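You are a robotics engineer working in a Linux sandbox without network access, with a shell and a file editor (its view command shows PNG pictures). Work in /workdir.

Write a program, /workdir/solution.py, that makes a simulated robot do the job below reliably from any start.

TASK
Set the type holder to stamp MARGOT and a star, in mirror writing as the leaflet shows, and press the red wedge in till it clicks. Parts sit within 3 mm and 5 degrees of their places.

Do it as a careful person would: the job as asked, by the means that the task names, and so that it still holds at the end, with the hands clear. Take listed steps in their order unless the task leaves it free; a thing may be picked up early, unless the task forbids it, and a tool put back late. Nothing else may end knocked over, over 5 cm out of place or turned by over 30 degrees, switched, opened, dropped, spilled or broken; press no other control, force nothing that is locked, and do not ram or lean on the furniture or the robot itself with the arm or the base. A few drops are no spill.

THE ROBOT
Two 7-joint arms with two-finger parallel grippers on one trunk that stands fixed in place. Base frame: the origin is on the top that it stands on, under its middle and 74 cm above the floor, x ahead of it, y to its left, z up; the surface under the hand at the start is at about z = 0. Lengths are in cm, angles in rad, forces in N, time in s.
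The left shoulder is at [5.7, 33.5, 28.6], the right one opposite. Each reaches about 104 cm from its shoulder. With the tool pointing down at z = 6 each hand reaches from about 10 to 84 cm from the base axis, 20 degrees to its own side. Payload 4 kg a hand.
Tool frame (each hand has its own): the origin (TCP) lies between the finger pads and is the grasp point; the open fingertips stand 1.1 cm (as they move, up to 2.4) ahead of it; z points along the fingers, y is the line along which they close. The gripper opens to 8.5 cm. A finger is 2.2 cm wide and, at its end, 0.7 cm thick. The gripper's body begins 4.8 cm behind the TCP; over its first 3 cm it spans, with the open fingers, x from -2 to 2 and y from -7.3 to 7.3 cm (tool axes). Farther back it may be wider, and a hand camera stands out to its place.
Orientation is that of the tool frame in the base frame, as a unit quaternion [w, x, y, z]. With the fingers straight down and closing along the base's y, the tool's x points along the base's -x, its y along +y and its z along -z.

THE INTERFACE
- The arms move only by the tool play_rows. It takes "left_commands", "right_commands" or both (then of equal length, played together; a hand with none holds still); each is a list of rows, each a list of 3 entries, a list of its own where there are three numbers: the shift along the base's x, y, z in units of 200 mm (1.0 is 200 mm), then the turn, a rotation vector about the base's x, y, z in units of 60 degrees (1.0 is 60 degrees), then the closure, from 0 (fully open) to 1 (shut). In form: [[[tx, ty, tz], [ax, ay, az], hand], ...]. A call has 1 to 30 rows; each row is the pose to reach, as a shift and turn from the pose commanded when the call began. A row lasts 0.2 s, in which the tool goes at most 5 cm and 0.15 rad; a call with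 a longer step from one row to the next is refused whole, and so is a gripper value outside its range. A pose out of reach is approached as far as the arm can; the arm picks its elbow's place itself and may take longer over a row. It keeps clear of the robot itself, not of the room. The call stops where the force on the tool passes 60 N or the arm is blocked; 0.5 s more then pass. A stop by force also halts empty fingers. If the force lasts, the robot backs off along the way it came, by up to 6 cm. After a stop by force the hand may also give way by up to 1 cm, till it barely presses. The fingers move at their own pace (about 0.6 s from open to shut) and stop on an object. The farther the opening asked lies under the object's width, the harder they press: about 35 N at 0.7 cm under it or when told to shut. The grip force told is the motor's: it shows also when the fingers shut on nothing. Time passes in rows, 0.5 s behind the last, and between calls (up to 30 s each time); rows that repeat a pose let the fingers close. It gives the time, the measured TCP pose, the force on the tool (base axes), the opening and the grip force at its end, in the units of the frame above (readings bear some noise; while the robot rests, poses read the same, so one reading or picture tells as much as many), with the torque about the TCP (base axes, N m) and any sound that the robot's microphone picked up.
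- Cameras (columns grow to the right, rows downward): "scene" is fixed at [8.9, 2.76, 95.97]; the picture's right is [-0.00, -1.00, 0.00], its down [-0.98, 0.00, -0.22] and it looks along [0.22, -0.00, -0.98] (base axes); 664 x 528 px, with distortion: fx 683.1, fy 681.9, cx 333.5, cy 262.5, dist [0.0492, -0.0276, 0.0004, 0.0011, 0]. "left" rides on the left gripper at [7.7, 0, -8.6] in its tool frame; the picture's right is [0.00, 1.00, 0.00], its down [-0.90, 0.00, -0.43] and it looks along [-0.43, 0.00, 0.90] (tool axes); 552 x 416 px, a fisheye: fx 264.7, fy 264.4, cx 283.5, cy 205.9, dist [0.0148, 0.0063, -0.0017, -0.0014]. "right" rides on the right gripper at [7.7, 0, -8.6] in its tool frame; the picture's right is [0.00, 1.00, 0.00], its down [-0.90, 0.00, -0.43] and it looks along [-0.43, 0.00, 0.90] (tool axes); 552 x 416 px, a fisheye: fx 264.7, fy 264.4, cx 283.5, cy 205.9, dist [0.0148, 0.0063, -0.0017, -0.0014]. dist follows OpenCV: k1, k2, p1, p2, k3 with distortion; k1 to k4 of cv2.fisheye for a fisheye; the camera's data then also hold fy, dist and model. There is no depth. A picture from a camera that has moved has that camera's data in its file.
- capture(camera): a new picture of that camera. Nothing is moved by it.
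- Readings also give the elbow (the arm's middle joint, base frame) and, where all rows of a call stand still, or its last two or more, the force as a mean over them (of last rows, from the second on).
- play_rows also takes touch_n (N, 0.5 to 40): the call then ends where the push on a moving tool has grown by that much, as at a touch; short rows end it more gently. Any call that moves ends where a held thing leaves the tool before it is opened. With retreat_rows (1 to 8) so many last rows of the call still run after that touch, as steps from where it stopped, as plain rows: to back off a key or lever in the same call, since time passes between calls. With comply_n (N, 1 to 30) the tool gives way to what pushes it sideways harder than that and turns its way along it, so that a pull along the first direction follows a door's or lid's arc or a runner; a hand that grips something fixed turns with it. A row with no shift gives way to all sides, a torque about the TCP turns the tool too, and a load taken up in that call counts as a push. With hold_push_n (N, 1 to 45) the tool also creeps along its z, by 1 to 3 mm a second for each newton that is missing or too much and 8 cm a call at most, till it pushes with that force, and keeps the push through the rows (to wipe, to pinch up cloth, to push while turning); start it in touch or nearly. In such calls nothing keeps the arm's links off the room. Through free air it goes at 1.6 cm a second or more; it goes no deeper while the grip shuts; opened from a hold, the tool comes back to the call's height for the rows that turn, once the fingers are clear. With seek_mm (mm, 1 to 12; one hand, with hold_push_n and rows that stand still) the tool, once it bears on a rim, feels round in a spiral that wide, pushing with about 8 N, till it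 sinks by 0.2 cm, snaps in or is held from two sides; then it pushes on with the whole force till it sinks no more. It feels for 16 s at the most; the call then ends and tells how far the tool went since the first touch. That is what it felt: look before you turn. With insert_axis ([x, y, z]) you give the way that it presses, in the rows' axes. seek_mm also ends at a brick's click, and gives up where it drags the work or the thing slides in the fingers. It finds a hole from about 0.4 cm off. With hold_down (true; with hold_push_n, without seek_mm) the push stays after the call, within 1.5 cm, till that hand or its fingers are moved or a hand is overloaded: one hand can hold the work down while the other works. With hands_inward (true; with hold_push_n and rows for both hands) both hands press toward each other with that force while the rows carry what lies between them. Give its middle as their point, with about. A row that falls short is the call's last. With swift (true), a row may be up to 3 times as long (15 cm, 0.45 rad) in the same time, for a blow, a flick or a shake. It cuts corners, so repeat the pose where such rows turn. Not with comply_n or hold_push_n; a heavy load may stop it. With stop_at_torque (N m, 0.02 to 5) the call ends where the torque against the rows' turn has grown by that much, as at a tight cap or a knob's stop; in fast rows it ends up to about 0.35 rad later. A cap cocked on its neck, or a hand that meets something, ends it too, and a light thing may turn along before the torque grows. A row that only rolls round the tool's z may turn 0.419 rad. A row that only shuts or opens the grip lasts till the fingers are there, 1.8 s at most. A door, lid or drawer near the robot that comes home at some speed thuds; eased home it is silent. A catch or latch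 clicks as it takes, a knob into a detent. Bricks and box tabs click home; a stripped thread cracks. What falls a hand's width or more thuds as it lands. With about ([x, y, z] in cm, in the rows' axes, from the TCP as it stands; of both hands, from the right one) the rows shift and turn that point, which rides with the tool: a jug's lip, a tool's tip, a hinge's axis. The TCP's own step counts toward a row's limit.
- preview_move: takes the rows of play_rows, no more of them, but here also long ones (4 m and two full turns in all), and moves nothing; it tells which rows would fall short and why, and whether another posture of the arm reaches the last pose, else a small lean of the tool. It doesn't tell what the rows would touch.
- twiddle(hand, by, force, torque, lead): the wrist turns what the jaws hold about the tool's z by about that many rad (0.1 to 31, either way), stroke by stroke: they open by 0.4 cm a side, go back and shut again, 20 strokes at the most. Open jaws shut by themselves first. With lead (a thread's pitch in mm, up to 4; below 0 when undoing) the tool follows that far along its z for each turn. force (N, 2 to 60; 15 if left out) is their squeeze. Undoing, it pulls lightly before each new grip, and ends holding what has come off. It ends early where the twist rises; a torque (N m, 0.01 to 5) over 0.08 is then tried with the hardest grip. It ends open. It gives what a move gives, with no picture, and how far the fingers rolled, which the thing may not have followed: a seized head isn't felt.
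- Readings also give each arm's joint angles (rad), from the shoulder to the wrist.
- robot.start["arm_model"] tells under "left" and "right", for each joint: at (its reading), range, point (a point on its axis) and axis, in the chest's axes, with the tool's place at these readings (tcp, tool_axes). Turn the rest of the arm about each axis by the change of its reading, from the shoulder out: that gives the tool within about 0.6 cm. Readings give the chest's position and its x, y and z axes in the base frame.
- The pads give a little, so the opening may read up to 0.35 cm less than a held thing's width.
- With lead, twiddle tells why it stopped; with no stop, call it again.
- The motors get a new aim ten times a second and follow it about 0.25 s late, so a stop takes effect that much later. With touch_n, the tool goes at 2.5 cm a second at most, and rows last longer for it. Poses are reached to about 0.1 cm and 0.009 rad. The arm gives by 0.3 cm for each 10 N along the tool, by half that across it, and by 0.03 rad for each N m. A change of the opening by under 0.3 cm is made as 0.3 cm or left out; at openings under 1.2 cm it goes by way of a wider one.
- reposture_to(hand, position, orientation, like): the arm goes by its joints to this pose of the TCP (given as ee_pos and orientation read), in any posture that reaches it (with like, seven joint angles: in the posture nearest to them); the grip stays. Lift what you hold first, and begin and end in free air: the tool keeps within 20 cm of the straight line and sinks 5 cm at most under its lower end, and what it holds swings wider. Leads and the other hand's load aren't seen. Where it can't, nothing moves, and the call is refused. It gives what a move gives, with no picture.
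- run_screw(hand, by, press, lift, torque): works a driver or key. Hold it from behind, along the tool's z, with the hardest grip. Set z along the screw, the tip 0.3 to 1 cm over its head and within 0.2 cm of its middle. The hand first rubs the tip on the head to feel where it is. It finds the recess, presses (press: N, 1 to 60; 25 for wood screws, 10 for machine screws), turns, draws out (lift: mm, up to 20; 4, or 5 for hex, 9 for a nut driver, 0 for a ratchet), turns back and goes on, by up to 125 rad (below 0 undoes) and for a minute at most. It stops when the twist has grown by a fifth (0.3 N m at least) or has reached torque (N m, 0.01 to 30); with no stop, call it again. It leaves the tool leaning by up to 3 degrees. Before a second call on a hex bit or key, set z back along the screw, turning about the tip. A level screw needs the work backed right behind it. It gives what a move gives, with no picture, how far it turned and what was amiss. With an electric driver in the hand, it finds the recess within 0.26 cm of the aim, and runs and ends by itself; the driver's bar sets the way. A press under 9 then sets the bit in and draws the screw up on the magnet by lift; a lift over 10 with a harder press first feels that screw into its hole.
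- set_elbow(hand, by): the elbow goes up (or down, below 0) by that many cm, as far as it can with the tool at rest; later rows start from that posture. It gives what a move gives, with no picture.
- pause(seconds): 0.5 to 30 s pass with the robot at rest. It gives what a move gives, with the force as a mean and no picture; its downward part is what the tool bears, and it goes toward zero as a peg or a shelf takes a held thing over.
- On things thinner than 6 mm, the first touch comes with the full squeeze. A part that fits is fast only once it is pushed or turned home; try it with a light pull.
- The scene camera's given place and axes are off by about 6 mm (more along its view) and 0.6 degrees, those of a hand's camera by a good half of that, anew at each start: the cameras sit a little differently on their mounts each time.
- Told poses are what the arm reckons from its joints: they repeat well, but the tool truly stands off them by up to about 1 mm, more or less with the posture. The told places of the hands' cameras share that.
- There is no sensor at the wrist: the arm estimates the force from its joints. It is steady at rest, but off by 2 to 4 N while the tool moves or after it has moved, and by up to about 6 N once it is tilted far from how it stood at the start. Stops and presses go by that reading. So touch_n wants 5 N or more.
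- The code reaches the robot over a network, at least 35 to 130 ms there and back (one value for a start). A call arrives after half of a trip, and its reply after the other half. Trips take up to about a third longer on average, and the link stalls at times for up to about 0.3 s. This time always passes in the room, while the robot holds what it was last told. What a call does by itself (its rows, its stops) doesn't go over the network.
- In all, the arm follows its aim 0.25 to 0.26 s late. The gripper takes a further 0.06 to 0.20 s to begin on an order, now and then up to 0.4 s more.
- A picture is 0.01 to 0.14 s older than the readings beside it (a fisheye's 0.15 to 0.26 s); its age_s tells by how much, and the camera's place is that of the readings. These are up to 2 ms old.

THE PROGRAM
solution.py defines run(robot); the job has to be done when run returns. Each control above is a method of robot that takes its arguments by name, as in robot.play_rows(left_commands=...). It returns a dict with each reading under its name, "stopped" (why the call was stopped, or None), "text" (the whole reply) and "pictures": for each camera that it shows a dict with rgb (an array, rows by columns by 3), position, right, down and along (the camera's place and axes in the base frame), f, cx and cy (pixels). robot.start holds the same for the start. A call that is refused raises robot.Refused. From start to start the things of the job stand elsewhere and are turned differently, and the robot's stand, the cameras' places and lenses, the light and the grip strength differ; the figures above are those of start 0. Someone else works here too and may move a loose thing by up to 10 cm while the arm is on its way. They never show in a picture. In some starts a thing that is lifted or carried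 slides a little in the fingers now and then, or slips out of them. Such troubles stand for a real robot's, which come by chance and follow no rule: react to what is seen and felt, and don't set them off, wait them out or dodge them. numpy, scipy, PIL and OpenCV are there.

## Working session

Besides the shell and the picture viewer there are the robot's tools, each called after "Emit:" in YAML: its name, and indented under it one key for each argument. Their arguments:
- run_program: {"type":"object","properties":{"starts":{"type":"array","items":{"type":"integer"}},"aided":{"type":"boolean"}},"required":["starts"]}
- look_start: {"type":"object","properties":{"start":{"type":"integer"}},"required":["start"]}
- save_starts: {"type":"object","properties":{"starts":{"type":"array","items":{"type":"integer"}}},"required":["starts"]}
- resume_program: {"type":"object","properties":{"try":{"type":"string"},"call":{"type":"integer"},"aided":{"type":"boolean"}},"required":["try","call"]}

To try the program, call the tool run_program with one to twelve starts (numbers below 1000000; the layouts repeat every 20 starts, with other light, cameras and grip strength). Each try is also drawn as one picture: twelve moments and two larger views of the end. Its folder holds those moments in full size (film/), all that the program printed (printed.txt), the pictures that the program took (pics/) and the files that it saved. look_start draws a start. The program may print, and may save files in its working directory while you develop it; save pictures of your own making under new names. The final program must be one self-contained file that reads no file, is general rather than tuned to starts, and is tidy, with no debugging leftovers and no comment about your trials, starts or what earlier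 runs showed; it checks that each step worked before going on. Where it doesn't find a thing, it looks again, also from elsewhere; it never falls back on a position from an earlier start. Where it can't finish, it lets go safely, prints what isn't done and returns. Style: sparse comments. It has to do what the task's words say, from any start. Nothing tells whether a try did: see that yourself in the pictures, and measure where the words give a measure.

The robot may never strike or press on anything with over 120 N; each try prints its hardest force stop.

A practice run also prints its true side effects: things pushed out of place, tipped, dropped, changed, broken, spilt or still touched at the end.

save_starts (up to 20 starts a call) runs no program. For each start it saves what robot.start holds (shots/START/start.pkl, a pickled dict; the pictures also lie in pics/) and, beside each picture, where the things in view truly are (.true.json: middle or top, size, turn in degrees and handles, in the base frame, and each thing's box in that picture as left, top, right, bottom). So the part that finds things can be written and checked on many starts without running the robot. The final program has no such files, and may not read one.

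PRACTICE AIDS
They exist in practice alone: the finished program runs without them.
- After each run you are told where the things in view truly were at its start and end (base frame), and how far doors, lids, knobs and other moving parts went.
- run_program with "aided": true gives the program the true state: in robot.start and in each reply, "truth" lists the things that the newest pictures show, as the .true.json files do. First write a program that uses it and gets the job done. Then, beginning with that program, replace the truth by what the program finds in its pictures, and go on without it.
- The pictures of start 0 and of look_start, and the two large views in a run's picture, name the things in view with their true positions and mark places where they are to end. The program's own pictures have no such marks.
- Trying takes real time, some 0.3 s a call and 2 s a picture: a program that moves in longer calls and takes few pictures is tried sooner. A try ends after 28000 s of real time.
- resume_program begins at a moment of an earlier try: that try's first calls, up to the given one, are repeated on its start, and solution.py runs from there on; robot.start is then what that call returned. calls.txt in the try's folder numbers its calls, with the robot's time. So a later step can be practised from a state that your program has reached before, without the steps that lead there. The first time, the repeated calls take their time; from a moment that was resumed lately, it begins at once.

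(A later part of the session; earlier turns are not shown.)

View /workdir/dev/a.png

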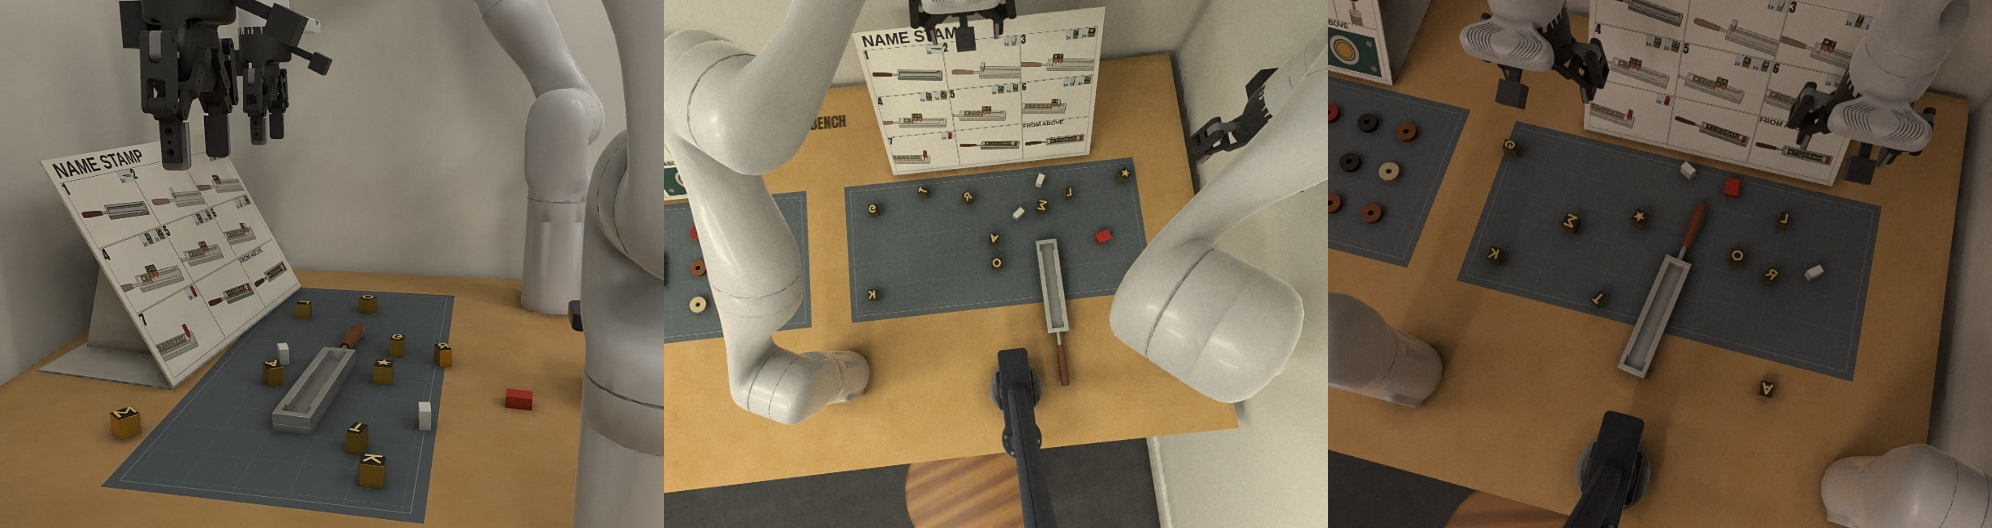

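```bash
cd /workdir; cat > dev/lib0.py <<'E'
import numpy as np, cv2, pickle
from scipy.spatial.transform import Rotation as Rot
DOWN = np.diag([-1., 1., -1.])
CAM_AT = np.array([7.7, 0, -8.6])
def rz(a): return Rot.from_euler('z', a, degrees=True).as_matrix()
def ry(a): return Rot.from_euler('y', a, degrees=True).as_matrix()
def rx(a): return Rot.from_euler('x', a, degrees=True).as_matrix()
class Arm:
    def __init__(s, robot, name):
        s.robot=robot; s.name=name; s.read(robot.start); s.grip=0.0
    def read(s, r):
        s.r=r
        s.p=np.array(r[s.name+'_ee_pos'],float)
        s.R=Rot.from_quat(r[s.name+'_orientation'],scalar_first=True).as_matrix()
    def play(s, rows, **k):
        r=s.robot.play_rows(**{s.name+'_commands':rows},**k); s.read(r); return r
    def go(s,p,R=None,grip=None,step=4.0,turn=0.14,**k):
        R=s.R if R is None else R
        if grip is not None: s.grip=grip
        d=np.array(p,float)-s.p; w=Rot.from_matrix(R@s.R.T).as_rotvec()
        n=int(max(1,np.ceil(np.linalg.norm(d)/step),np.ceil(np.linalg.norm(w)/turn)))
        m=min(n,30)
        rows=[[(d*i/n/20).tolist(),(w*i/n/(np.pi/3)).tolist(),s.grip] for i in range(1,m+1)]
        r=s.play(rows,**k)
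        if m<n and not r['stopped']: return s.go(p,R,grip,step,turn,**k)
        return r
    def cam_to(s,c,R,**k):
        return s.go(np.array(c)-R@CAM_AT,R,**k)
    def snap(s):
        return s.robot.capture(camera=s.name)['pictures'][s.name]
E
cat dev/lib0.py > solution.py; cat >> solution.py <<'E'
def run(robot):
    a=Arm(robot,'right'); l=Arm(robot,'left')
    r=l.go([35,40,33]); print(r['text'], r.keys(), r['pictures'].keys())
    n=np.array([0.89,0,-0.455]); up=np.array([0.455,0,0.89])
    R=ry(-37.5)@DOWN
    a.go([33,-14,30],R)
    pics=[]
    for row,ys in ((23,(-13.5,0.5,14.5)),(15,(14.5,0.5,-13.5)),(6,(-13.5,0.5,14.5))):
        for y in ys:
            t=np.array([50.8,y,0])+up*(row+1.5)
            r=a.cam_to(t-n*16,R); print(r['stopped'],a.p,r['right_ft_force'])
            pics.append(a.snap())
    a.go([35,0,20],DOWN)
    for c,R in (((31,-3,17),DOWN),((31,8,17),DOWN),((35.5,-3,17),ry(25)@DOWN),((35.5,-10,16),rz(90)@DOWN),((23,-26.5,15),DOWN),((36,4,17),DOWN)):
        r=a.cam_to(c,R); print(r['stopped'],a.p,r['right_ft_force'])
        pics.append(a.snap())
    pickle.dump(pics,open('pics.pkl','wb'))
E
```

```text
(no output)
```

Emit:
run_program:
  starts: [0]
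  aided: true

```text
start 0: the program ran to its end; ended at 34 s after 33 calls; force stops 0; side effects: none; picture: runs/003_start0/film.png
truly, at the start (base frame, cm): type holder middle [35.6, 6.5, 1.0], turned -92.0 degrees; blank spacer middle [47.5, 7.2, 1.1], turned 35.0 degrees; star type middle [29.0, 6.4, 1.3], turned 105.0 degrees; letter t type middle [33.4, 32.3, 1.3], turned 26.0 degrees; letter o type middle [31.9, -11.0, 1.3], turned 98.0 degrees; letter g type middle [23.1, -1.0, 1.3], turned 24.0 degrees; letter r type middle [41.6, 15.0, 1.3], turned 49.0 degrees; letter a type middle [16.0, -0.5, 1.3], turned 78.0 degrees; letter m type middle [44.6, 2.0, 1.3], turned -56.0 degrees; blank spacer middle [41.0, 6.5, 1.1], turned -163.0 degrees; locking wedge middle [28.1, -26.5, 0.7], turned -51.0 degrees; letter l type middle [43.0, -15.5, 1.3], turned -90.0 degrees; name stamp leaflet middle [60.4, 0.5, 13.3], turned -90.0 degrees; letter k type middle [26.0, 26.5, 1.3], turned -90.0 degrees; brown leather ring middle [43.0, 47.9, 0.5], turned -90.0 degrees; cream leather ring middle [35.5, 47.9, 0.5], turned -90.0 degrees
truly, at the end (base frame, cm): type holder middle [35.6, 6.5, 1.0], turned -92.0 degrees; blank spacer middle [47.5, 7.2, 1.1], turned 35.0 degrees; star type middle [29.0, 6.4, 1.3], turned 105.0 degrees; letter t type middle [33.4, 32.3, 1.3], turned 26.0 degrees; letter o type middle [31.9, -11.0, 1.3], turned 98.0 degrees; letter g type middle [23.1, -1.0, 1.3], turned 24.0 degrees; letter r type middle [41.6, 15.0, 1.3], turned 49.0 degrees; letter a type middle [16.0, -0.5, 1.3], turned 78.0 degrees; letter m type middle [44.6, 2.0, 1.3], turned -56.0 degrees; blank spacer middle [41.0, 6.5, 1.1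], turned -163.0 degrees; locking wedge middle [28.1, -26.5, 0.7], turned -51.0 degrees; name stamp leaflet middle [60.4, 0.5, 13.3], turned -90.0 degrees; letter l type middle [43.0, -15.5, 1.3], turned -90.0 degrees; letter k type middle [26.0, 26.5, 1.3], turned -90.0 degrees; cream leather ring middle [35.5, 47.9, 0.5], turned -90.0 degrees; brown leather ring middle [28.0, 47.9, 0.5], turned -90.0 degrees
clock: 1.9
left_ee_pos: [34.96, 40.05, 33.03]
left_orientation: [0.002, 0.0, 1.0, -0.002]
left_ft_force: [0.0, 2.1, -0.7]
left_moment: [0.04, 0.0, 0.11]
left_opening: 8.53
left_finger_force: 0.1
left_joint angles: [-1.639, 0.264, -1.667, 1.78, 0.264, 1.391, 3.063]
left_elbow: [4.11, 43.19, 69.41]
right_ee_pos: [42.07, -18.55, 33.71]
right_orientation: [0.0, 0.0, 1.0, 0.0]
right_ft_force: [0.2, -0.2, 1.1]
right_moment: [0.09, 0.02, 0.01]
right_opening: 8.53
right_finger_force: 0.1
right_joint angles: [-0.248, 0.279, -0.829, 1.529, 0.206, 1.424, 2.55]
right_elbow: [16.62, -36.49, 69.21]
left joints allow a turn about the tool's z of: [1.047, -6.283]
chest position: [-0.02, 0.01, 28.58]
chest axes: [[1.0, 0.0, 0.0], [0.0, 1.0, 0.0], [0.0, 0.0, 1.0]] dict_keys(['stopped', 'text', 'clock', 'left_ee_pos', 'left_orientation', 'left_ft_force', 'left_moment', 'left_opening', 'left_finger_force', 'left_joint angles', 'left_elbow', 'right_ee_pos', 'right_orientation', 'right_ft_force', 'right_moment', 'right_opening', 'right_finger_force', 'right_joint angles', 'right_elbow', "left joints allow a turn about the tool's z of", 'chest position', 'chest axes', 'truth', 'pictures']) dict_keys([])
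None [ 58.98 -13.35  27.04] [-0.2, 0.3, 0.2]
None [59.13  0.37 26.86] [-1.1, -0.2, 1.4]
None [59.07 14.47 26.91] [0.6, -0.3, 0.6]
None [55.4  14.52 19.94] [1.2, -0.6, 1.1]
None [55.35  0.59 19.76] [-0.2, 0.0, 0.0]
None [ 55.45 -13.51  19.91] [0.2, 0.0, 1.8]
None [ 51.25 -13.57  11.76] [0.2, -0.4, 1.3]
None [51.37  0.61 11.8 ] [0.6, -0.2, 2.1]
None [51.36 14.53 11.84] [-0.1, -0.5, 1.4]
None [38.72 -3.08  8.41] [0.2, -0.4, 1.4]
None [38.78  7.94  8.45] [-0.9, 0.4, 2.0]
None [38.75 -3.01  6.04] [-1.2, -1.9, 2.3]
None [37.87 -2.67  6.29] [-0.9, -0.9, 0.6]
None [ 30.72 -26.42   6.42] [-0.5, 0.0, 1.1]
None [43.65  3.96  8.36] [0.0, -1.5, 0.3]
```

```bash
cd /workdir; ls runs/003_start0 runs/003_start0/*; cat runs/003_start0/calls.txt | head; python3 -c "
import cv2,numpy as np,pickle,glob
P=pickle.load(open(glob.glob('runs/003_start0/**/pics.pkl',recursive=True)[0],'rb'))
ims=[cv2.resize(p['rgb'][::-1,::-1,::-1][90:330,100:440],None,fx=2,fy=2,interpolation=cv2.INTER_CUBIC) for p in P[:9]]
cv2.imwrite('dev/a.png',np.vstack([np.hstack(ims[2::-1]),np.hstack(ims[3:6]),np.hstack(ims[8:5:-1])]))
ims=[p['rgb'][:,:,::-1] for p in P[9:]]
cv2.imwrite('dev/b.png',np.vstack([np.hstack(ims[:3]),np.hstack(ims[3:6])]))
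"
```

```text
runs/003_start0/calls.txt
runs/003_start0/film.png
runs/003_start0/pics.pkl
runs/003_start0/printed.txt
runs/003_start0/solution.py

runs/003_start0:
calls.txt
film
film.png
pics
pics.pkl
printed.txt
solution.py

runs/003_start0/film:
00_0s.png
01_7s.png
02_7s.png
03_12s.png
04_12s.png
05_17s.png
06_17s.png
07_23s.png
08_23s.png
09_29s.png
10_29s.png
11_34s.png

runs/003_start0/pics:
000_left.json
000_left.png
000_right.json
000_right.png
000_scene.json
000_scene.png
005_right.json
005_right.png
007_right.json
007_right.png
009_right.json
009_right.png
012_right.json
012_right.png
014_right.json
014_right.png
016_right.json
016_right.png
018_right.json
018_right.png
021_right.json
021_right.png
023_right.json
023_right.png
027_right.json
027_right.png
029_right.json
029_right.png
031_right.json
031_right.png
034_right.json
034_right.png
036_right.json
036_right.png
038_right.json
038_right.png
1 1.9 s play_rows
2 3.4 s play_rows
3 6.8 s play_rows
4 6.8 s capture
5 9.0 s play_rows
6 9.1 s capture
7 10.6 s play_rows
8 10.7 s capture
9 11.8 s play_rows
10 11.9 s capture
```

View /workdir/dev/a.png

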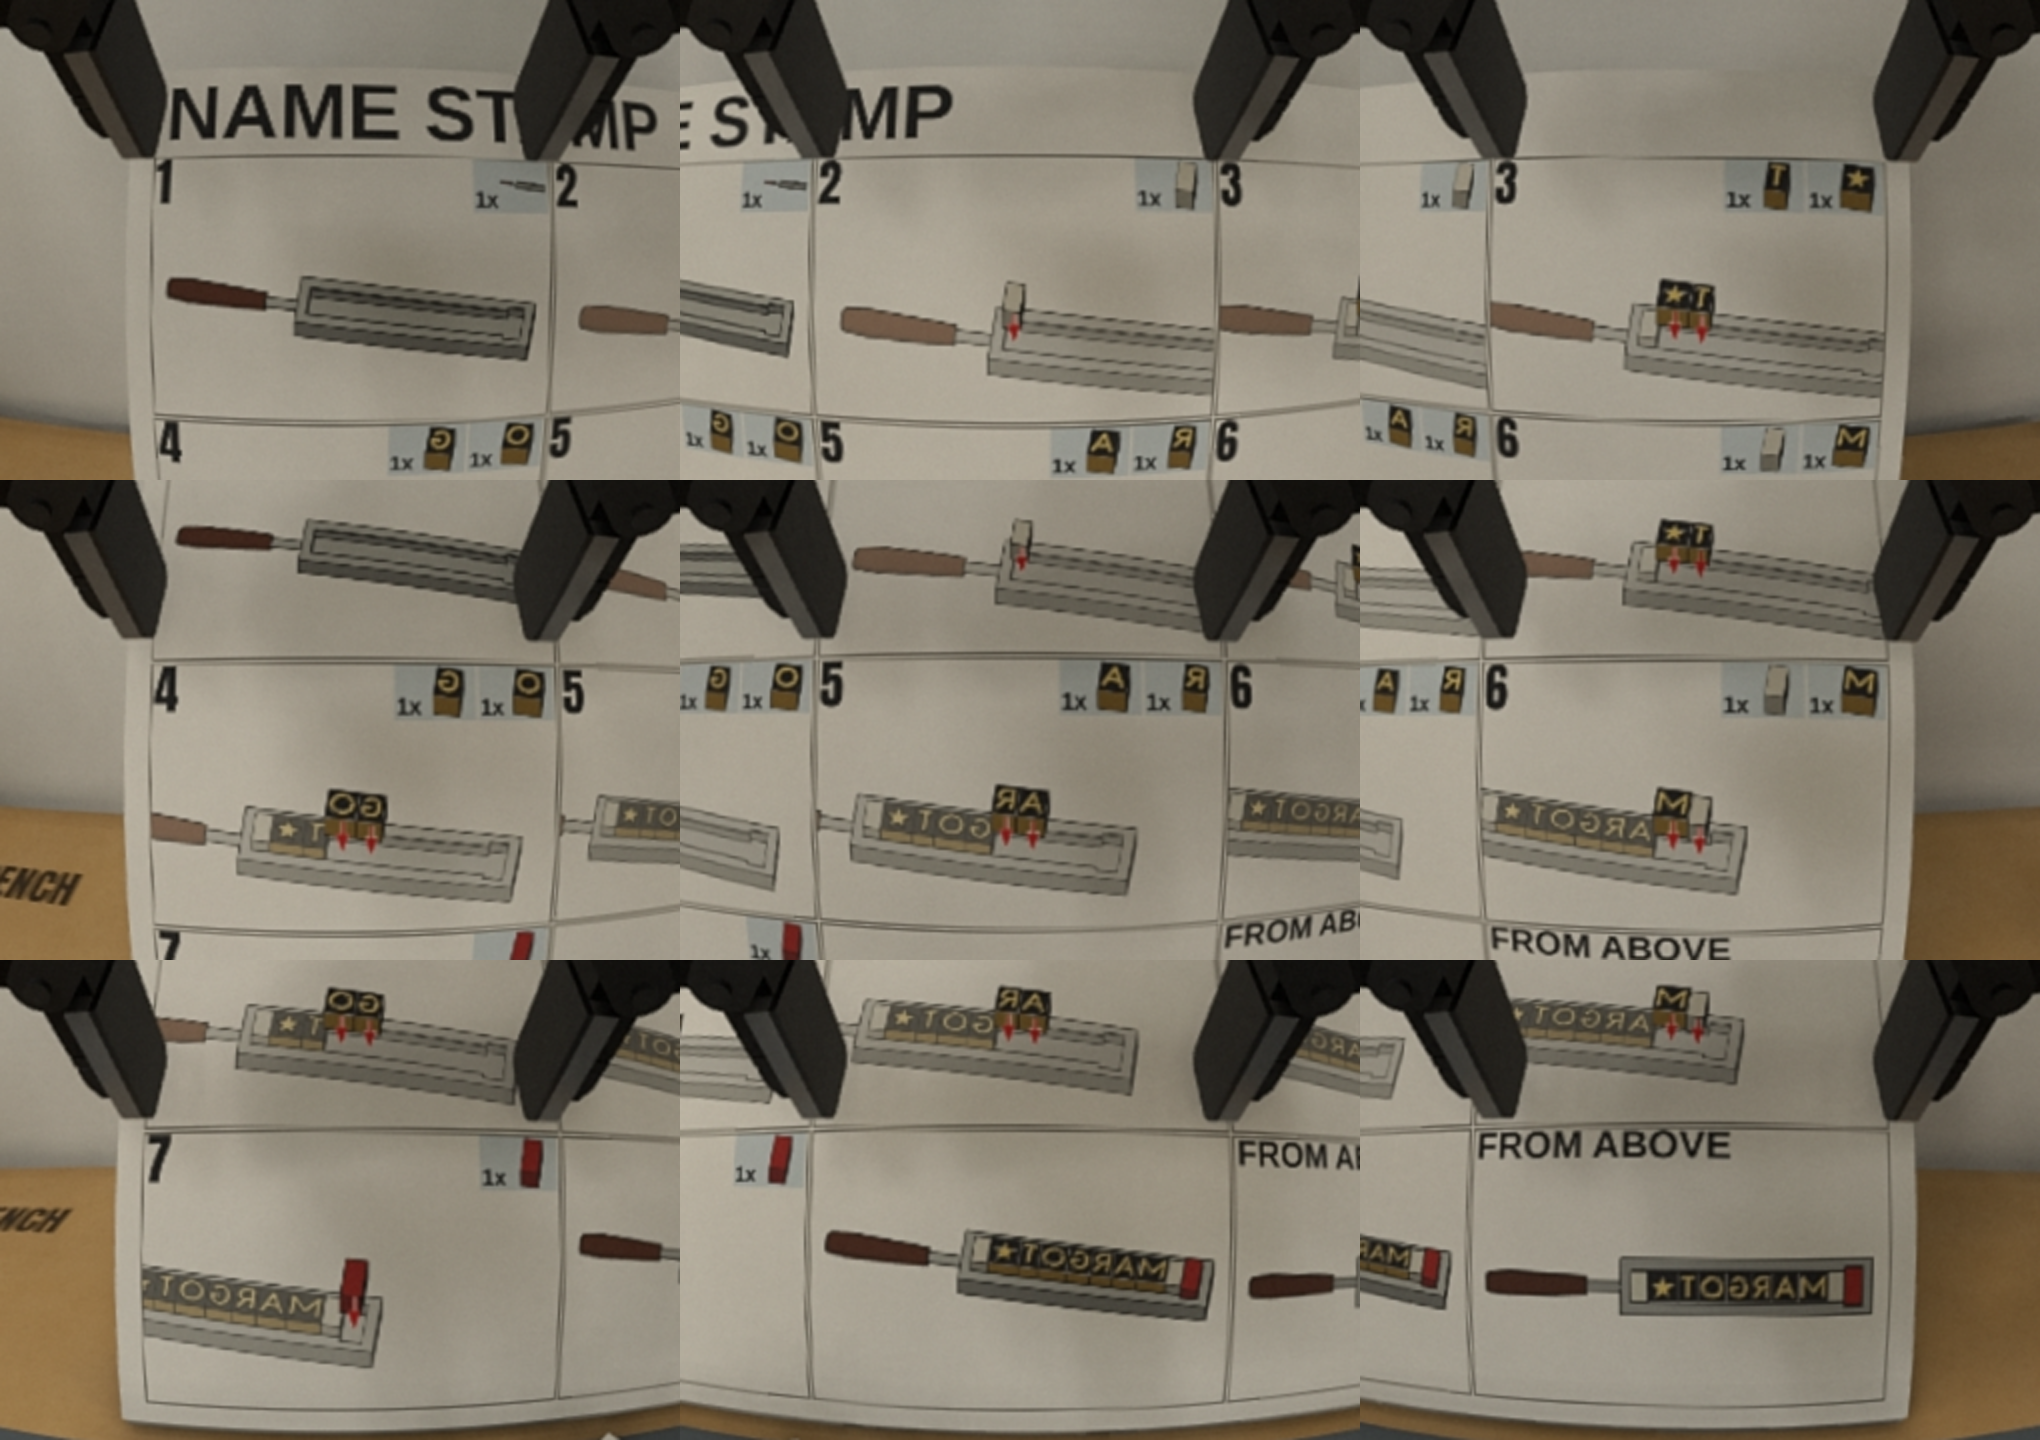

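View /workdir/dev/b.png

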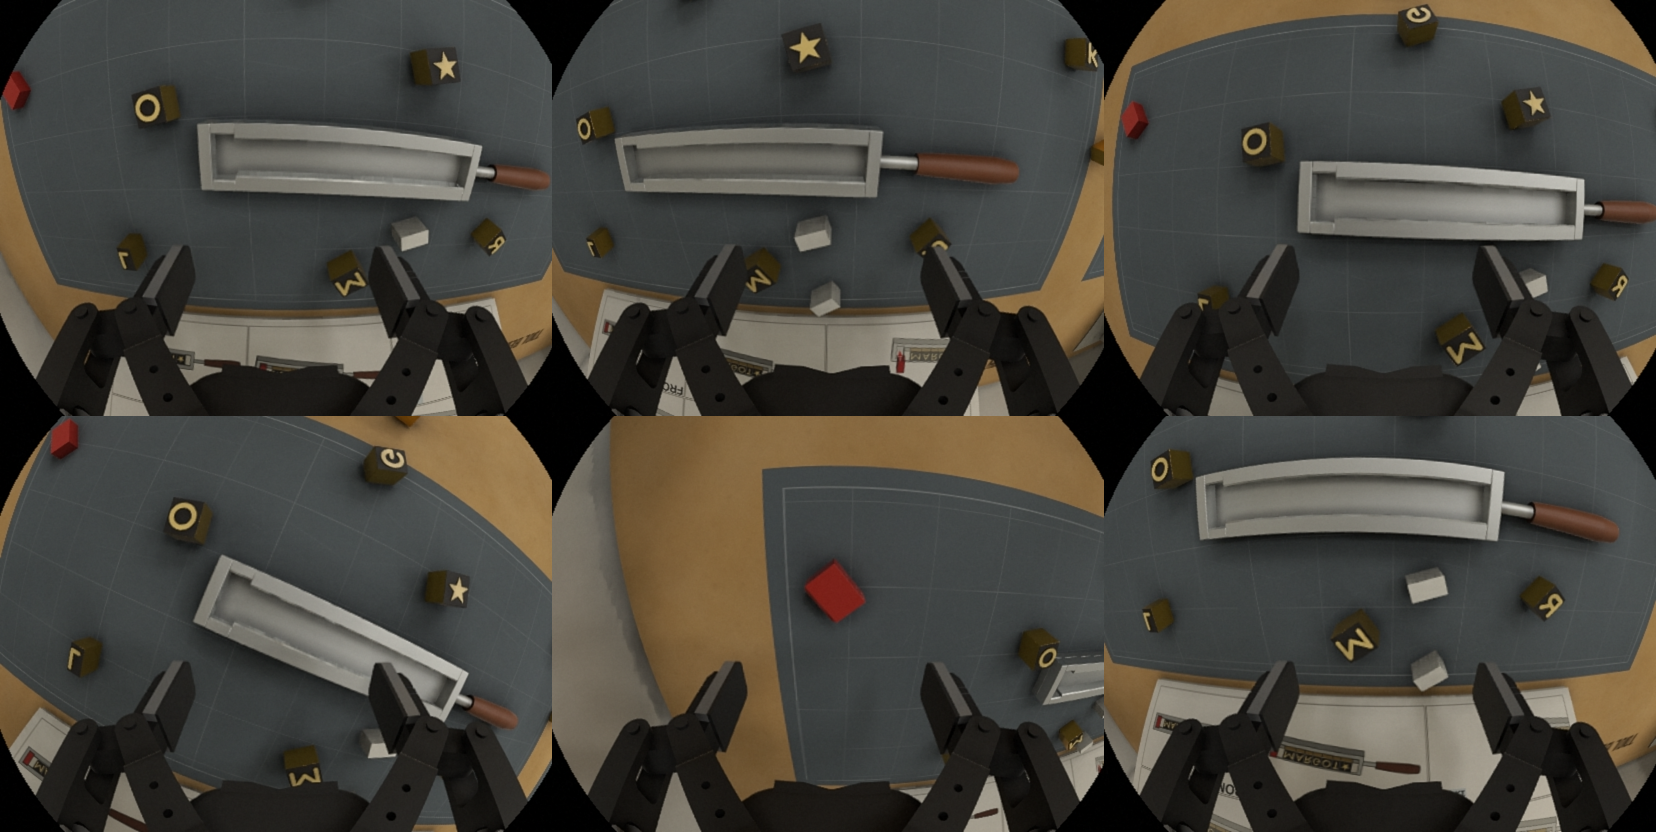

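View /workdir/runs/003_start0/film.png

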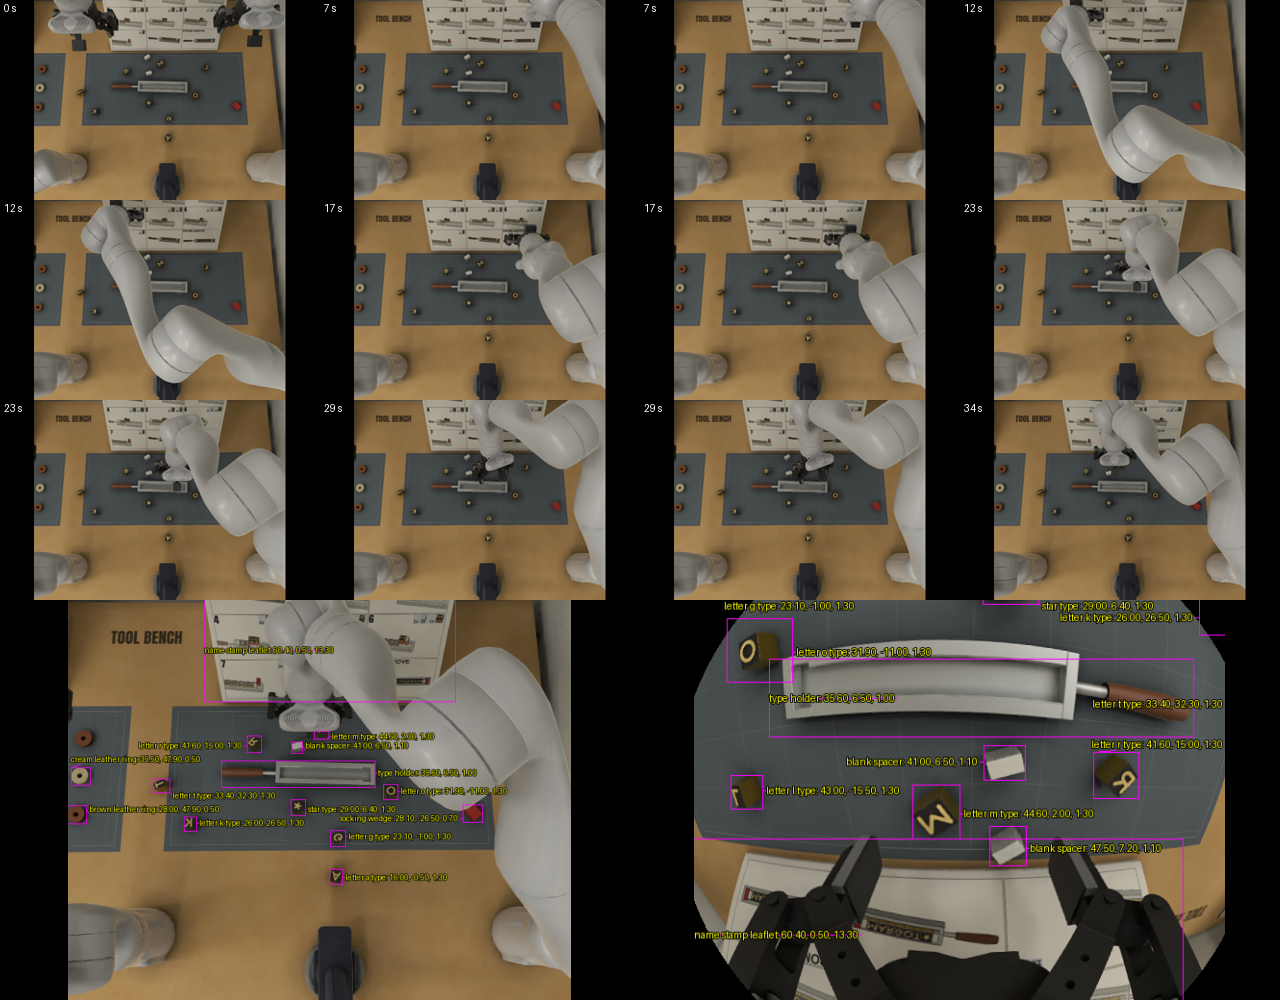

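```bash
cd /workdir; cat > dev/geo.py <<'E'
import numpy as np, cv2
def project(c,P):
    P=np.asarray(P,float); d=P-np.asarray(c['position'])
    x,y,z=d@np.asarray(c['right']),d@np.asarray(c['down']),d@np.asarray(c['along'])
    k=c['dist']
    if c['model']=='fisheye':
        r=np.hypot(x,y)+1e-12; t=np.arctan2(r,z); t2=t*t
        s=t*(1+t2*(k[0]+t2*(k[1]+t2*(k[2]+t2*k[3]))))/r
        u,v=x*s,y*s
    else:
        x,y=x/z,y/z; r2=x*x+y*y; s=1+r2*(k[0]+r2*(k[1]+r2*k[4]))
        u=x*s+2*k[2]*x*y+k[3]*(r2+2*x*x); v=y*s+k[2]*(r2+2*y*y)+2*k[3]*x*y
    return np.stack([c['f']*u+c['cx'],c['fy']*v+c['cy']],-1)
def ortho(c,o,ex,ey,w,h,s):
    a=(np.arange(int(w/s))+.5)*s-w/2; b=(np.arange(int(h/s))+.5)*s-h/2
    P=np.asarray(o)+a[None,:,None]*np.asarray(ex)-b[:,None,None]*np.asarray(ey)
    uv=project(c,P).astype(np.float32)
    return cv2.remap(c['rgb'],uv[...,0],uv[...,1],cv2.INTER_CUBIC)
E
python3 -c "
import sys; sys.path.insert(0,'dev')
from geo import *
import pickle
P=pickle.load(open('runs/003_start0/pics.pkl','rb'))
a=np.radians(-92); ex=np.array([np.cos(a),np.sin(a),0]); ey=np.array([-np.sin(a),np.cos(a),0])
ims=[ortho(P[i],[35.6,6.5,2.0],ex,ey,32,6,0.0166667) for i in (9,10,11,14)]
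im=np.vstack(ims)[:,:,::-1].copy()
im=np.clip(im*1.3,0,255).astype(np.uint8)
for x in range(-16,17): 
    cv2.line(im,(int((x+16)*60),0),(int((x+16)*60),20),(0,255,255),1); cv2.putText(im,str(x),(int((x+16)*60),35),0,0.5,(0,255,255))
cv2.imwrite('dev/a.png',im)
"
```

```text
(no output)
```

View /workdir/dev/a.png

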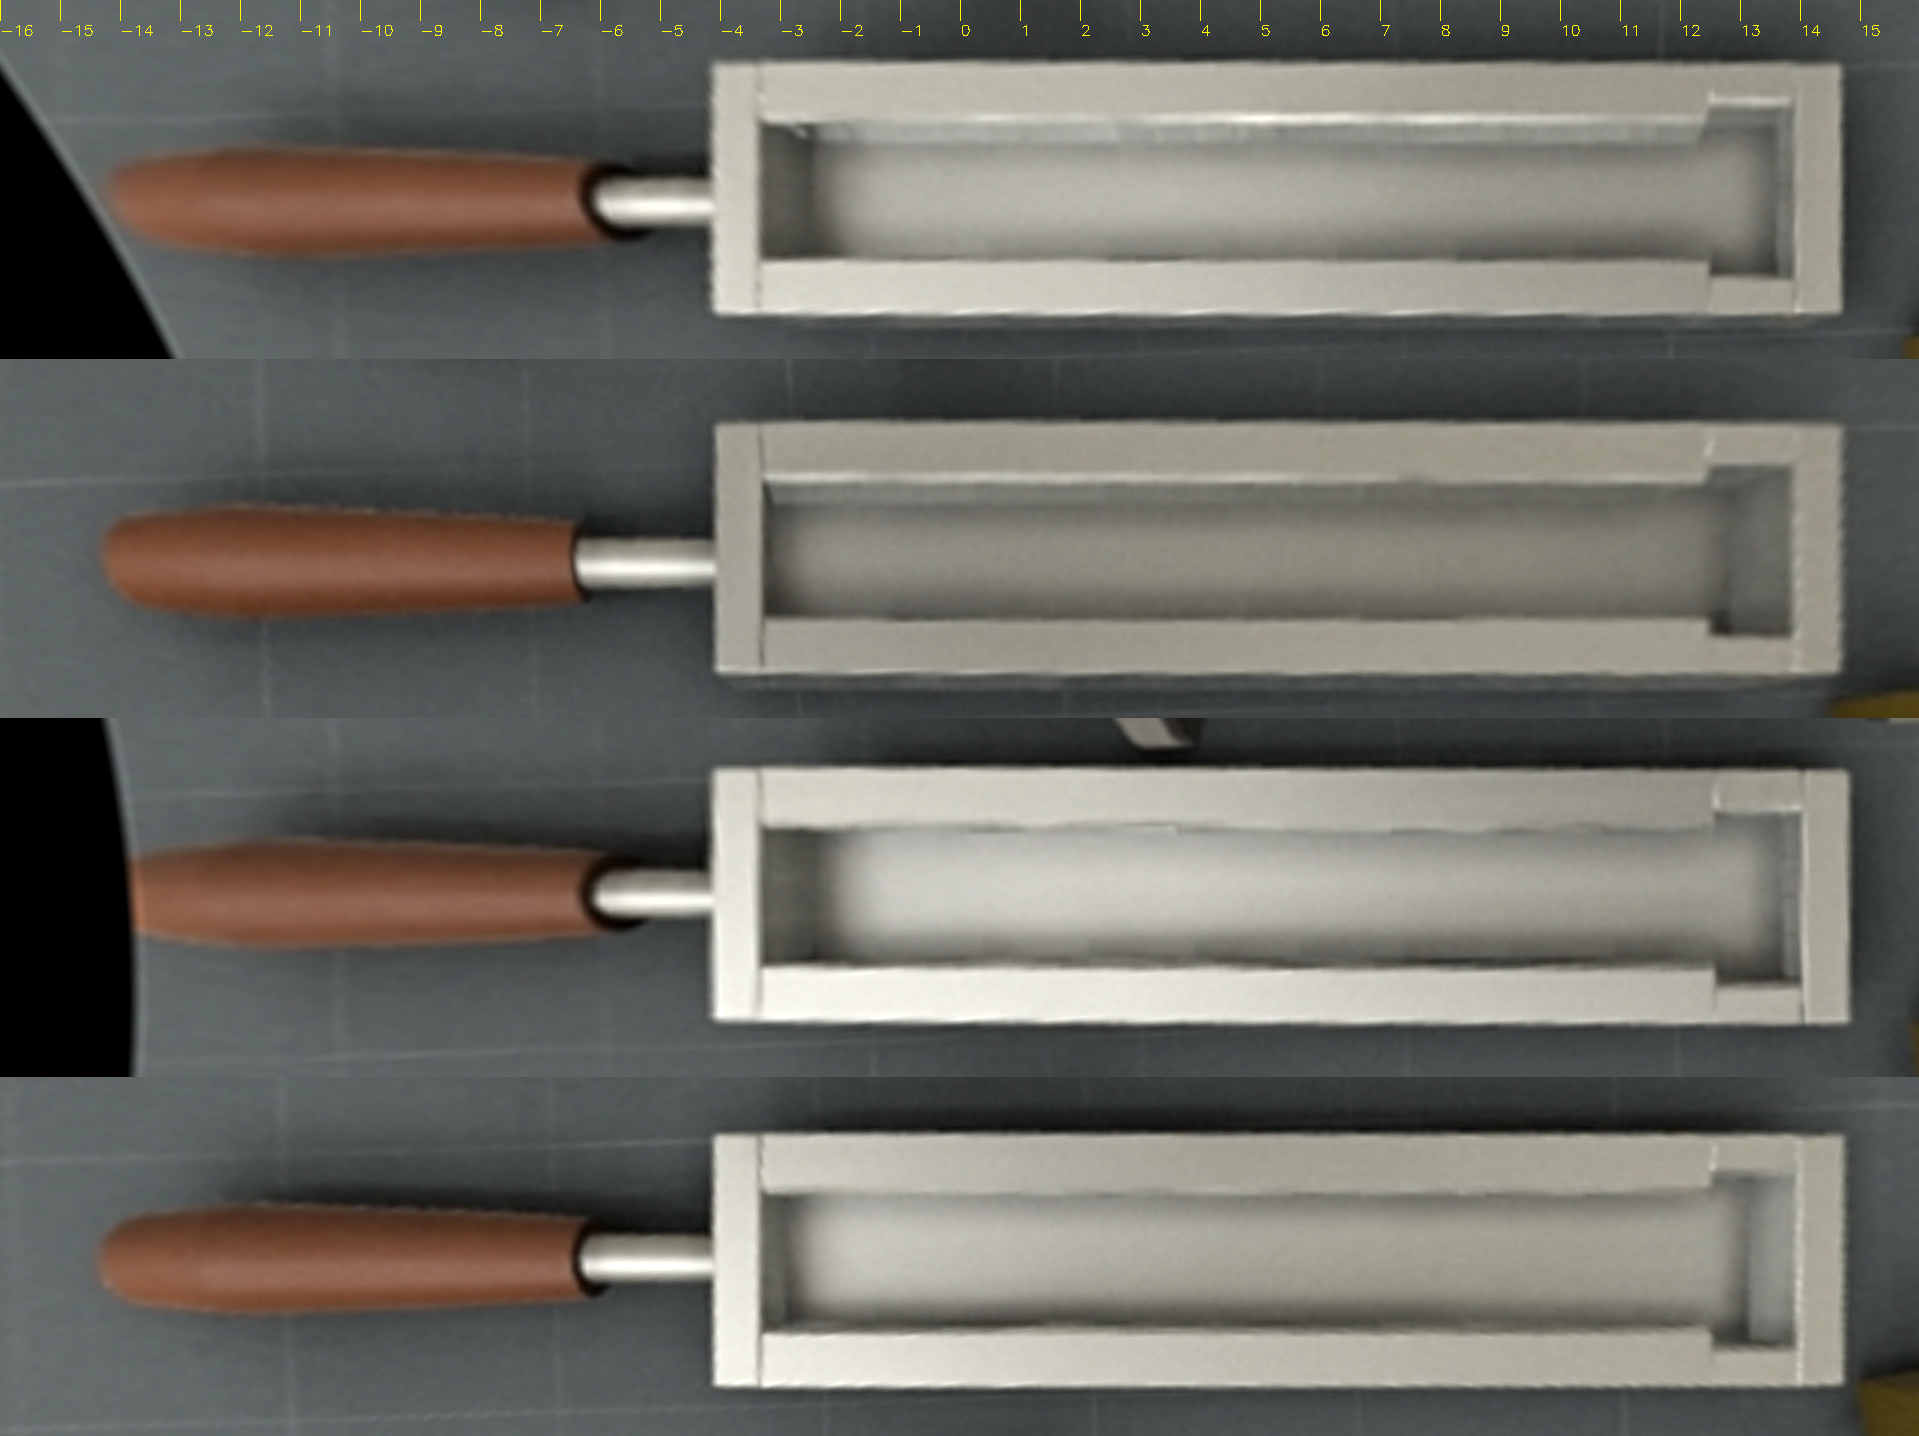

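```bash
cd /workdir; cat > dev/lib0.py <<'E'
import numpy as np, cv2, pickle
from scipy.spatial.transform import Rotation as Rot
DOWN = np.diag([-1., 1., -1.])
CAM_AT = np.array([7.7, 0, -8.6])
def rz(a): return Rot.from_euler('z', a, degrees=True).as_matrix()
def ry(a): return Rot.from_euler('y', a, degrees=True).as_matrix()
def rx(a): return Rot.from_euler('x', a, degrees=True).as_matrix()
def RR(yaw,tilt): return rz(yaw)@ry(tilt)@DOWN
class Arm:
    def __init__(s, robot, name):
        s.robot=robot; s.name=name; s.read(robot.start); s.grip=0.0; s.yaw=0; s.tilt=0
    def read(s, r):
        s.r=r
        s.p=np.array(r[s.name+'_ee_pos'],float)
        s.R=Rot.from_quat(r[s.name+'_orientation'],scalar_first=True).as_matrix()
        s.q=np.array(r[s.name+'_joint angles']); s.f=r[s.name+'_ft_force']; s.open=r[s.name+'_opening']
    def play(s, rows, **k):
        r=s.robot.play_rows(**{s.name+'_commands':rows},**k); s.read(r); return r
    def rows(s,p,yaw,tilt,step=4.0,turn=7.5):
        d=np.array(p,float)-s.p
        n=int(max(1,np.ceil(np.linalg.norm(d)/step),np.ceil(np.hypot(yaw-s.yaw,tilt-s.tilt)/turn)))
        return [(s.p+d*i/n,s.yaw+(yaw-s.yaw)*i/n,s.tilt+(tilt-s.tilt)*i/n) for i in range(1,n+1)]
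    def enc(s,ch):
        return [[((q-s.p)/20).tolist(),(Rot.from_matrix(RR(y,t)@s.R.T).as_rotvec()/(np.pi/3)).tolist(),s.grip] for q,y,t in ch]
    def go(s,p,yaw=None,tilt=None,grip=None,step=4.0,turn=7.5,**k):
        yaw=s.yaw if yaw is None else yaw; tilt=s.tilt if tilt is None else tilt
        if grip is not None: s.grip=grip
        W=s.rows(p,yaw,tilt,step,turn)
        for i in range(0,len(W),20):
            ch=W[i:i+20]
            r=s.play(s.enc(ch),**k); s.yaw,s.tilt=ch[-1][1:]
            if r['stopped']: print('STOP',r['stopped']); break
        return r
    def cam_to(s,c,yaw,tilt,**k):
        return s.go(np.array(c)-RR(yaw,tilt)@CAM_AT,yaw,tilt,**k)
    def snap(s):
        r=s.robot.capture(camera=s.name); p=dict(r['pictures'][s.name]); p['tcp']=s.p.copy(); p['R']=s.R.copy(); p['truth']=r.get('truth'); p['open']=s.open; p['arm']=s.name
        return p
np.set_printoptions(precision=3,suppress=True,linewidth=200)
E
cat dev/lib0.py > solution.py; cat >> solution.py <<'E'
def run(robot):
    a=Arm(robot,'right'); l=Arm(robot,'left')
    print(robot.start['truth'][:2])
    r=l.go([40,45,33])
    T={t['name']+str(i):t for i,t in enumerate(robot.start['truth'])}
    pics=[]
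    parts=[t for t in robot.start['truth'] if t['size'][0]<3]
    near=[t for t in parts if t['centre'][0]<33 and t['centre'][1]<20]; far=[t for t in parts if t['centre'][0]>=33 and t['centre'][1]<20]
    a.go([35,-18,15])
    for yaw,group in ((0,near),(-180,far)):
        a.go([32,-10,15],yaw,-10)
        for t in group:
            c=np.array(t['centre']); c[2]=12
            c=c-rz(yaw)@[2.0,0,0]
            a.cam_to(c+[0,0,3],yaw,-10); a.cam_to(c,yaw,-10)
            print(t['name'],a.p,a.q,a.f); p=a.snap(); p['name']=t['name']; p['t']=t; pics.append(p)
    a.go([32,-10,20],-180,0)
    pics.append(a.snap())
    a.go([32,-10,20],-180,-30)
    pics.append(a.snap())
    a.go([32,-20,20],-141,0)
    w=np.array([28.1,-26.5,0])
    for yaw in (-141,-51,-231):
        a.go([a.p[0],a.p[1],15],yaw,0)
        a.cam_to(w+rz(yaw)@[-7,0,14],yaw,-30)
        a.cam_to(w+rz(yaw)@[-7,0,7],yaw,-30)
        print(a.p,a.q,a.f); pics.append(a.snap())
    a.go([30,-10,15],-90,0)
    for d in ([0.05,0,0],[0.05,0,0],[0.02,0,0],[0.02,0,0],[-0.02,0,0],[-0.02,0,0],[-0.05,0,0],[-0.1,0,0],[0,0.05,0],[0,0.05,0],[0,-0.05,0],[0,-.05,0],[0,0,-1],[0,0,-1],[0,0,0],[0,0,0]):
        p0=a.p.copy(); a.play([[(np.array(d)/20).tolist(),[0,0,0],0]]); print(d,a.p,a.p-p0,a.f,a.r['right_orientation'])
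    for g in (0.3,0.5,0.6,0.7,0.74,0.8,1.0):
        a.go(a.p,grip=g); print(g,a.open,a.r['right_finger_force'],a.r['clock']); pics.append(a.snap())
    print(robot.preview_move(right_commands=a.enc([(np.array([8.3,0.7,4]),-180,0)]))['text'])
    print(robot.preview_move(right_commands=a.enc([(np.array([8.3,0.7,4]),-90,0)])))
    print(robot.preview_move(right_commands=a.enc([(np.array([8.3,0.7,4]),0,0)]))['text'])
    print(robot.preview_move(right_commands=a.enc([(np.array([30,0.7,4]),0,0)]))['text'])
    pickle.dump(pics,open('pics.pkl','wb'))
E
```

```text
(no output)
```

Emit:
run_program:
  starts: [0]
  aided: true

```text
start 0: the program crashed; ended at 55 s after 47 calls; force stops 0; side effects: none; picture: runs/004_start0/film.png
truly, at the start (base frame, cm): type holder middle [35.6, 6.5, 1.0], turned -92.0 degrees; blank spacer middle [47.5, 7.2, 1.1], turned 35.0 degrees; star type middle [29.0, 6.4, 1.3], turned 105.0 degrees; letter t type middle [33.4, 32.3, 1.3], turned 26.0 degrees; letter o type middle [31.9, -11.0, 1.3], turned 98.0 degrees; letter g type middle [23.1, -1.0, 1.3], turned 24.0 degrees; letter r type middle [41.6, 15.0, 1.3], turned 49.0 degrees; letter a type middle [16.0, -0.5, 1.3], turned 78.0 degrees; letter m type middle [44.6, 2.0, 1.3], turned -56.0 degrees; blank spacer middle [41.0, 6.5, 1.1], turned -163.0 degrees; locking wedge middle [28.1, -26.5, 0.7], turned -51.0 degrees; letter l type middle [43.0, -15.5, 1.3], turned -90.0 degrees; name stamp leaflet middle [60.4, 0.5, 13.3], turned -90.0 degrees; letter k type middle [26.0, 26.5, 1.3], turned -90.0 degrees; brown leather ring middle [43.0, 47.9, 0.5], turned -90.0 degrees; cream leather ring middle [35.5, 47.9, 0.5], turned -90.0 degrees
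truly, at the end (base frame, cm): type holder middle [35.6, 6.5, 1.0], turned -92.0 degrees; blank spacer middle [47.5, 7.2, 1.1], turned 35.0 degrees; star type middle [29.0, 6.4, 1.3], turned 105.0 degrees; letter t type middle [33.4, 32.3, 1.3], turned 26.0 degrees; letter o type middle [31.9, -11.0, 1.3], turned 98.0 degrees; letter g type middle [23.1, -1.0, 1.3], turned 24.0 degrees; letter r type middle [41.6, 15.0, 1.3], turned 49.0 degrees; letter a type middle [16.0, -0.5, 1.3], turned 78.0 degrees; letter m type middle [44.6, 2.0, 1.3], turned -56.0 degrees; blank spacer middle [41.0, 6.5, 1.1], turned -163.0 degrees; locking wedge middle [28.1, -26.5, 0.7], turned -51.0 degrees; letter l type middle [43.0, -15.5, 1.3], turned -90.0 degrees; brown leather ring middle [43.0, 47.9, 0.5], turned -90.0 degrees; cream leather ring middle [35.5, 47.9, 0.5], turned -90.0 degrees; black leather ring middle [43.0, 54.7, 0.5], turned -90.0 degrees; black leather ring middle [35.5, 54.7, 0.5], turned -90.0 degrees
[{'name': 'type holder', 'centre': [35.6, 6.5, 1.0], 'size': [29.3, 4.2, 2.0], 'yaw': -92.0, 'tilt': 0, 'foot_top_z': [0.0, 2.0]}, {'name': 'blank spacer', 'centre': [47.5, 7.2, 1.1], 'size': [1.2, 2.2, 2.2], 'yaw': 35.0, 'tilt': 0, 'foot_top_z': [0.0, 2.3]}]
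star type [36.01  6.36  4.84] [ 0.696  0.782 -0.489  1.768  0.785  0.724  1.485] [-0.6, -0.2, 0.8]
letter o type [ 39.03 -10.99   4.78] [ 0.372  0.616 -0.408  2.147  0.916  0.44   1.597] [-0.8, -0.2, 1.6]
letter g type [30.18 -1.02  4.79] [ 0.717  0.644 -0.438  2.082  0.86   0.546  1.307] [-1.4, -0.2, 1.8]
letter a type [23.07 -0.49  4.89] [ 0.904  0.607 -0.426  2.169  0.885  0.524  1.089] [-0.5, 0.1, 1.6]
locking wedge [ 35.09 -26.43   4.83] [ 0.23   0.466 -0.054  2.487  1.29   0.08   1.58 ] [-0.3, -0.3, 0.5]
blank spacer [40.45  7.19  4.88] [ 0.82   0.878  0.065  1.386 -0.208  1.016 -0.651] [-1.0, -0.9, 1.4]
letter r type [34.56 15.11  4.96] [ 0.998  0.922  0.091  1.283 -0.25   1.058 -0.81 ] [-0.4, -0.3, 0.9]
letter m type [37.53  1.98  4.97] [ 0.798  0.777  0.072  1.623 -0.225  0.883 -0.585] [0.2, -1.4, 1.1]
blank spacer [33.96  6.51  4.91] [ 0.909  0.794  0.07   1.585 -0.232  0.897 -0.698] [0.2, -0.6, 1.7]
letter l type [ 35.92 -15.4    4.83] [ 0.508  0.616  0.068  2.025 -0.187  0.668 -0.298] [-1.2, -1.7, 1.9]
[ 25.   -28.99   3.31] [0.503 0.698 0.126 2.227 0.094 0.726 0.208] [-1.2, -2.2, 1.3]
STOP stopped in row 4 (right hand): the arm was blocked; the commanded pose is now the measured one
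Traceback (most recent call last):
  File "solution.py", line 65, in run
    a.cam_to(w+rz(yaw)@[-7,0,7],yaw,-30)
    ~~~~~~~~^^^^^^^^^^^^^^^^^^^^^^^^^^^^
  File "solution.py", line 35, in cam_to
    return s.go(np.array(c)-RR(yaw,tilt)@CAM_AT,yaw,tilt,**k)
           ~~~~^^^^^^^^^^^^^^^^^^^^^^^^^^^^^^^^^^^^^^^^^^^^^^
  File "solution.py", line 31, in go
    r=s.play(s.enc(ch),**k); s.yaw,s.tilt=ch[-1][1:]
  File "solution.py", line 18, in play
    r=s.robot.play_rows(**{s.name+'_commands':rows},**k); s.read(r); return r
Refused: row 1 steps farther than a row can; nothing moved
```

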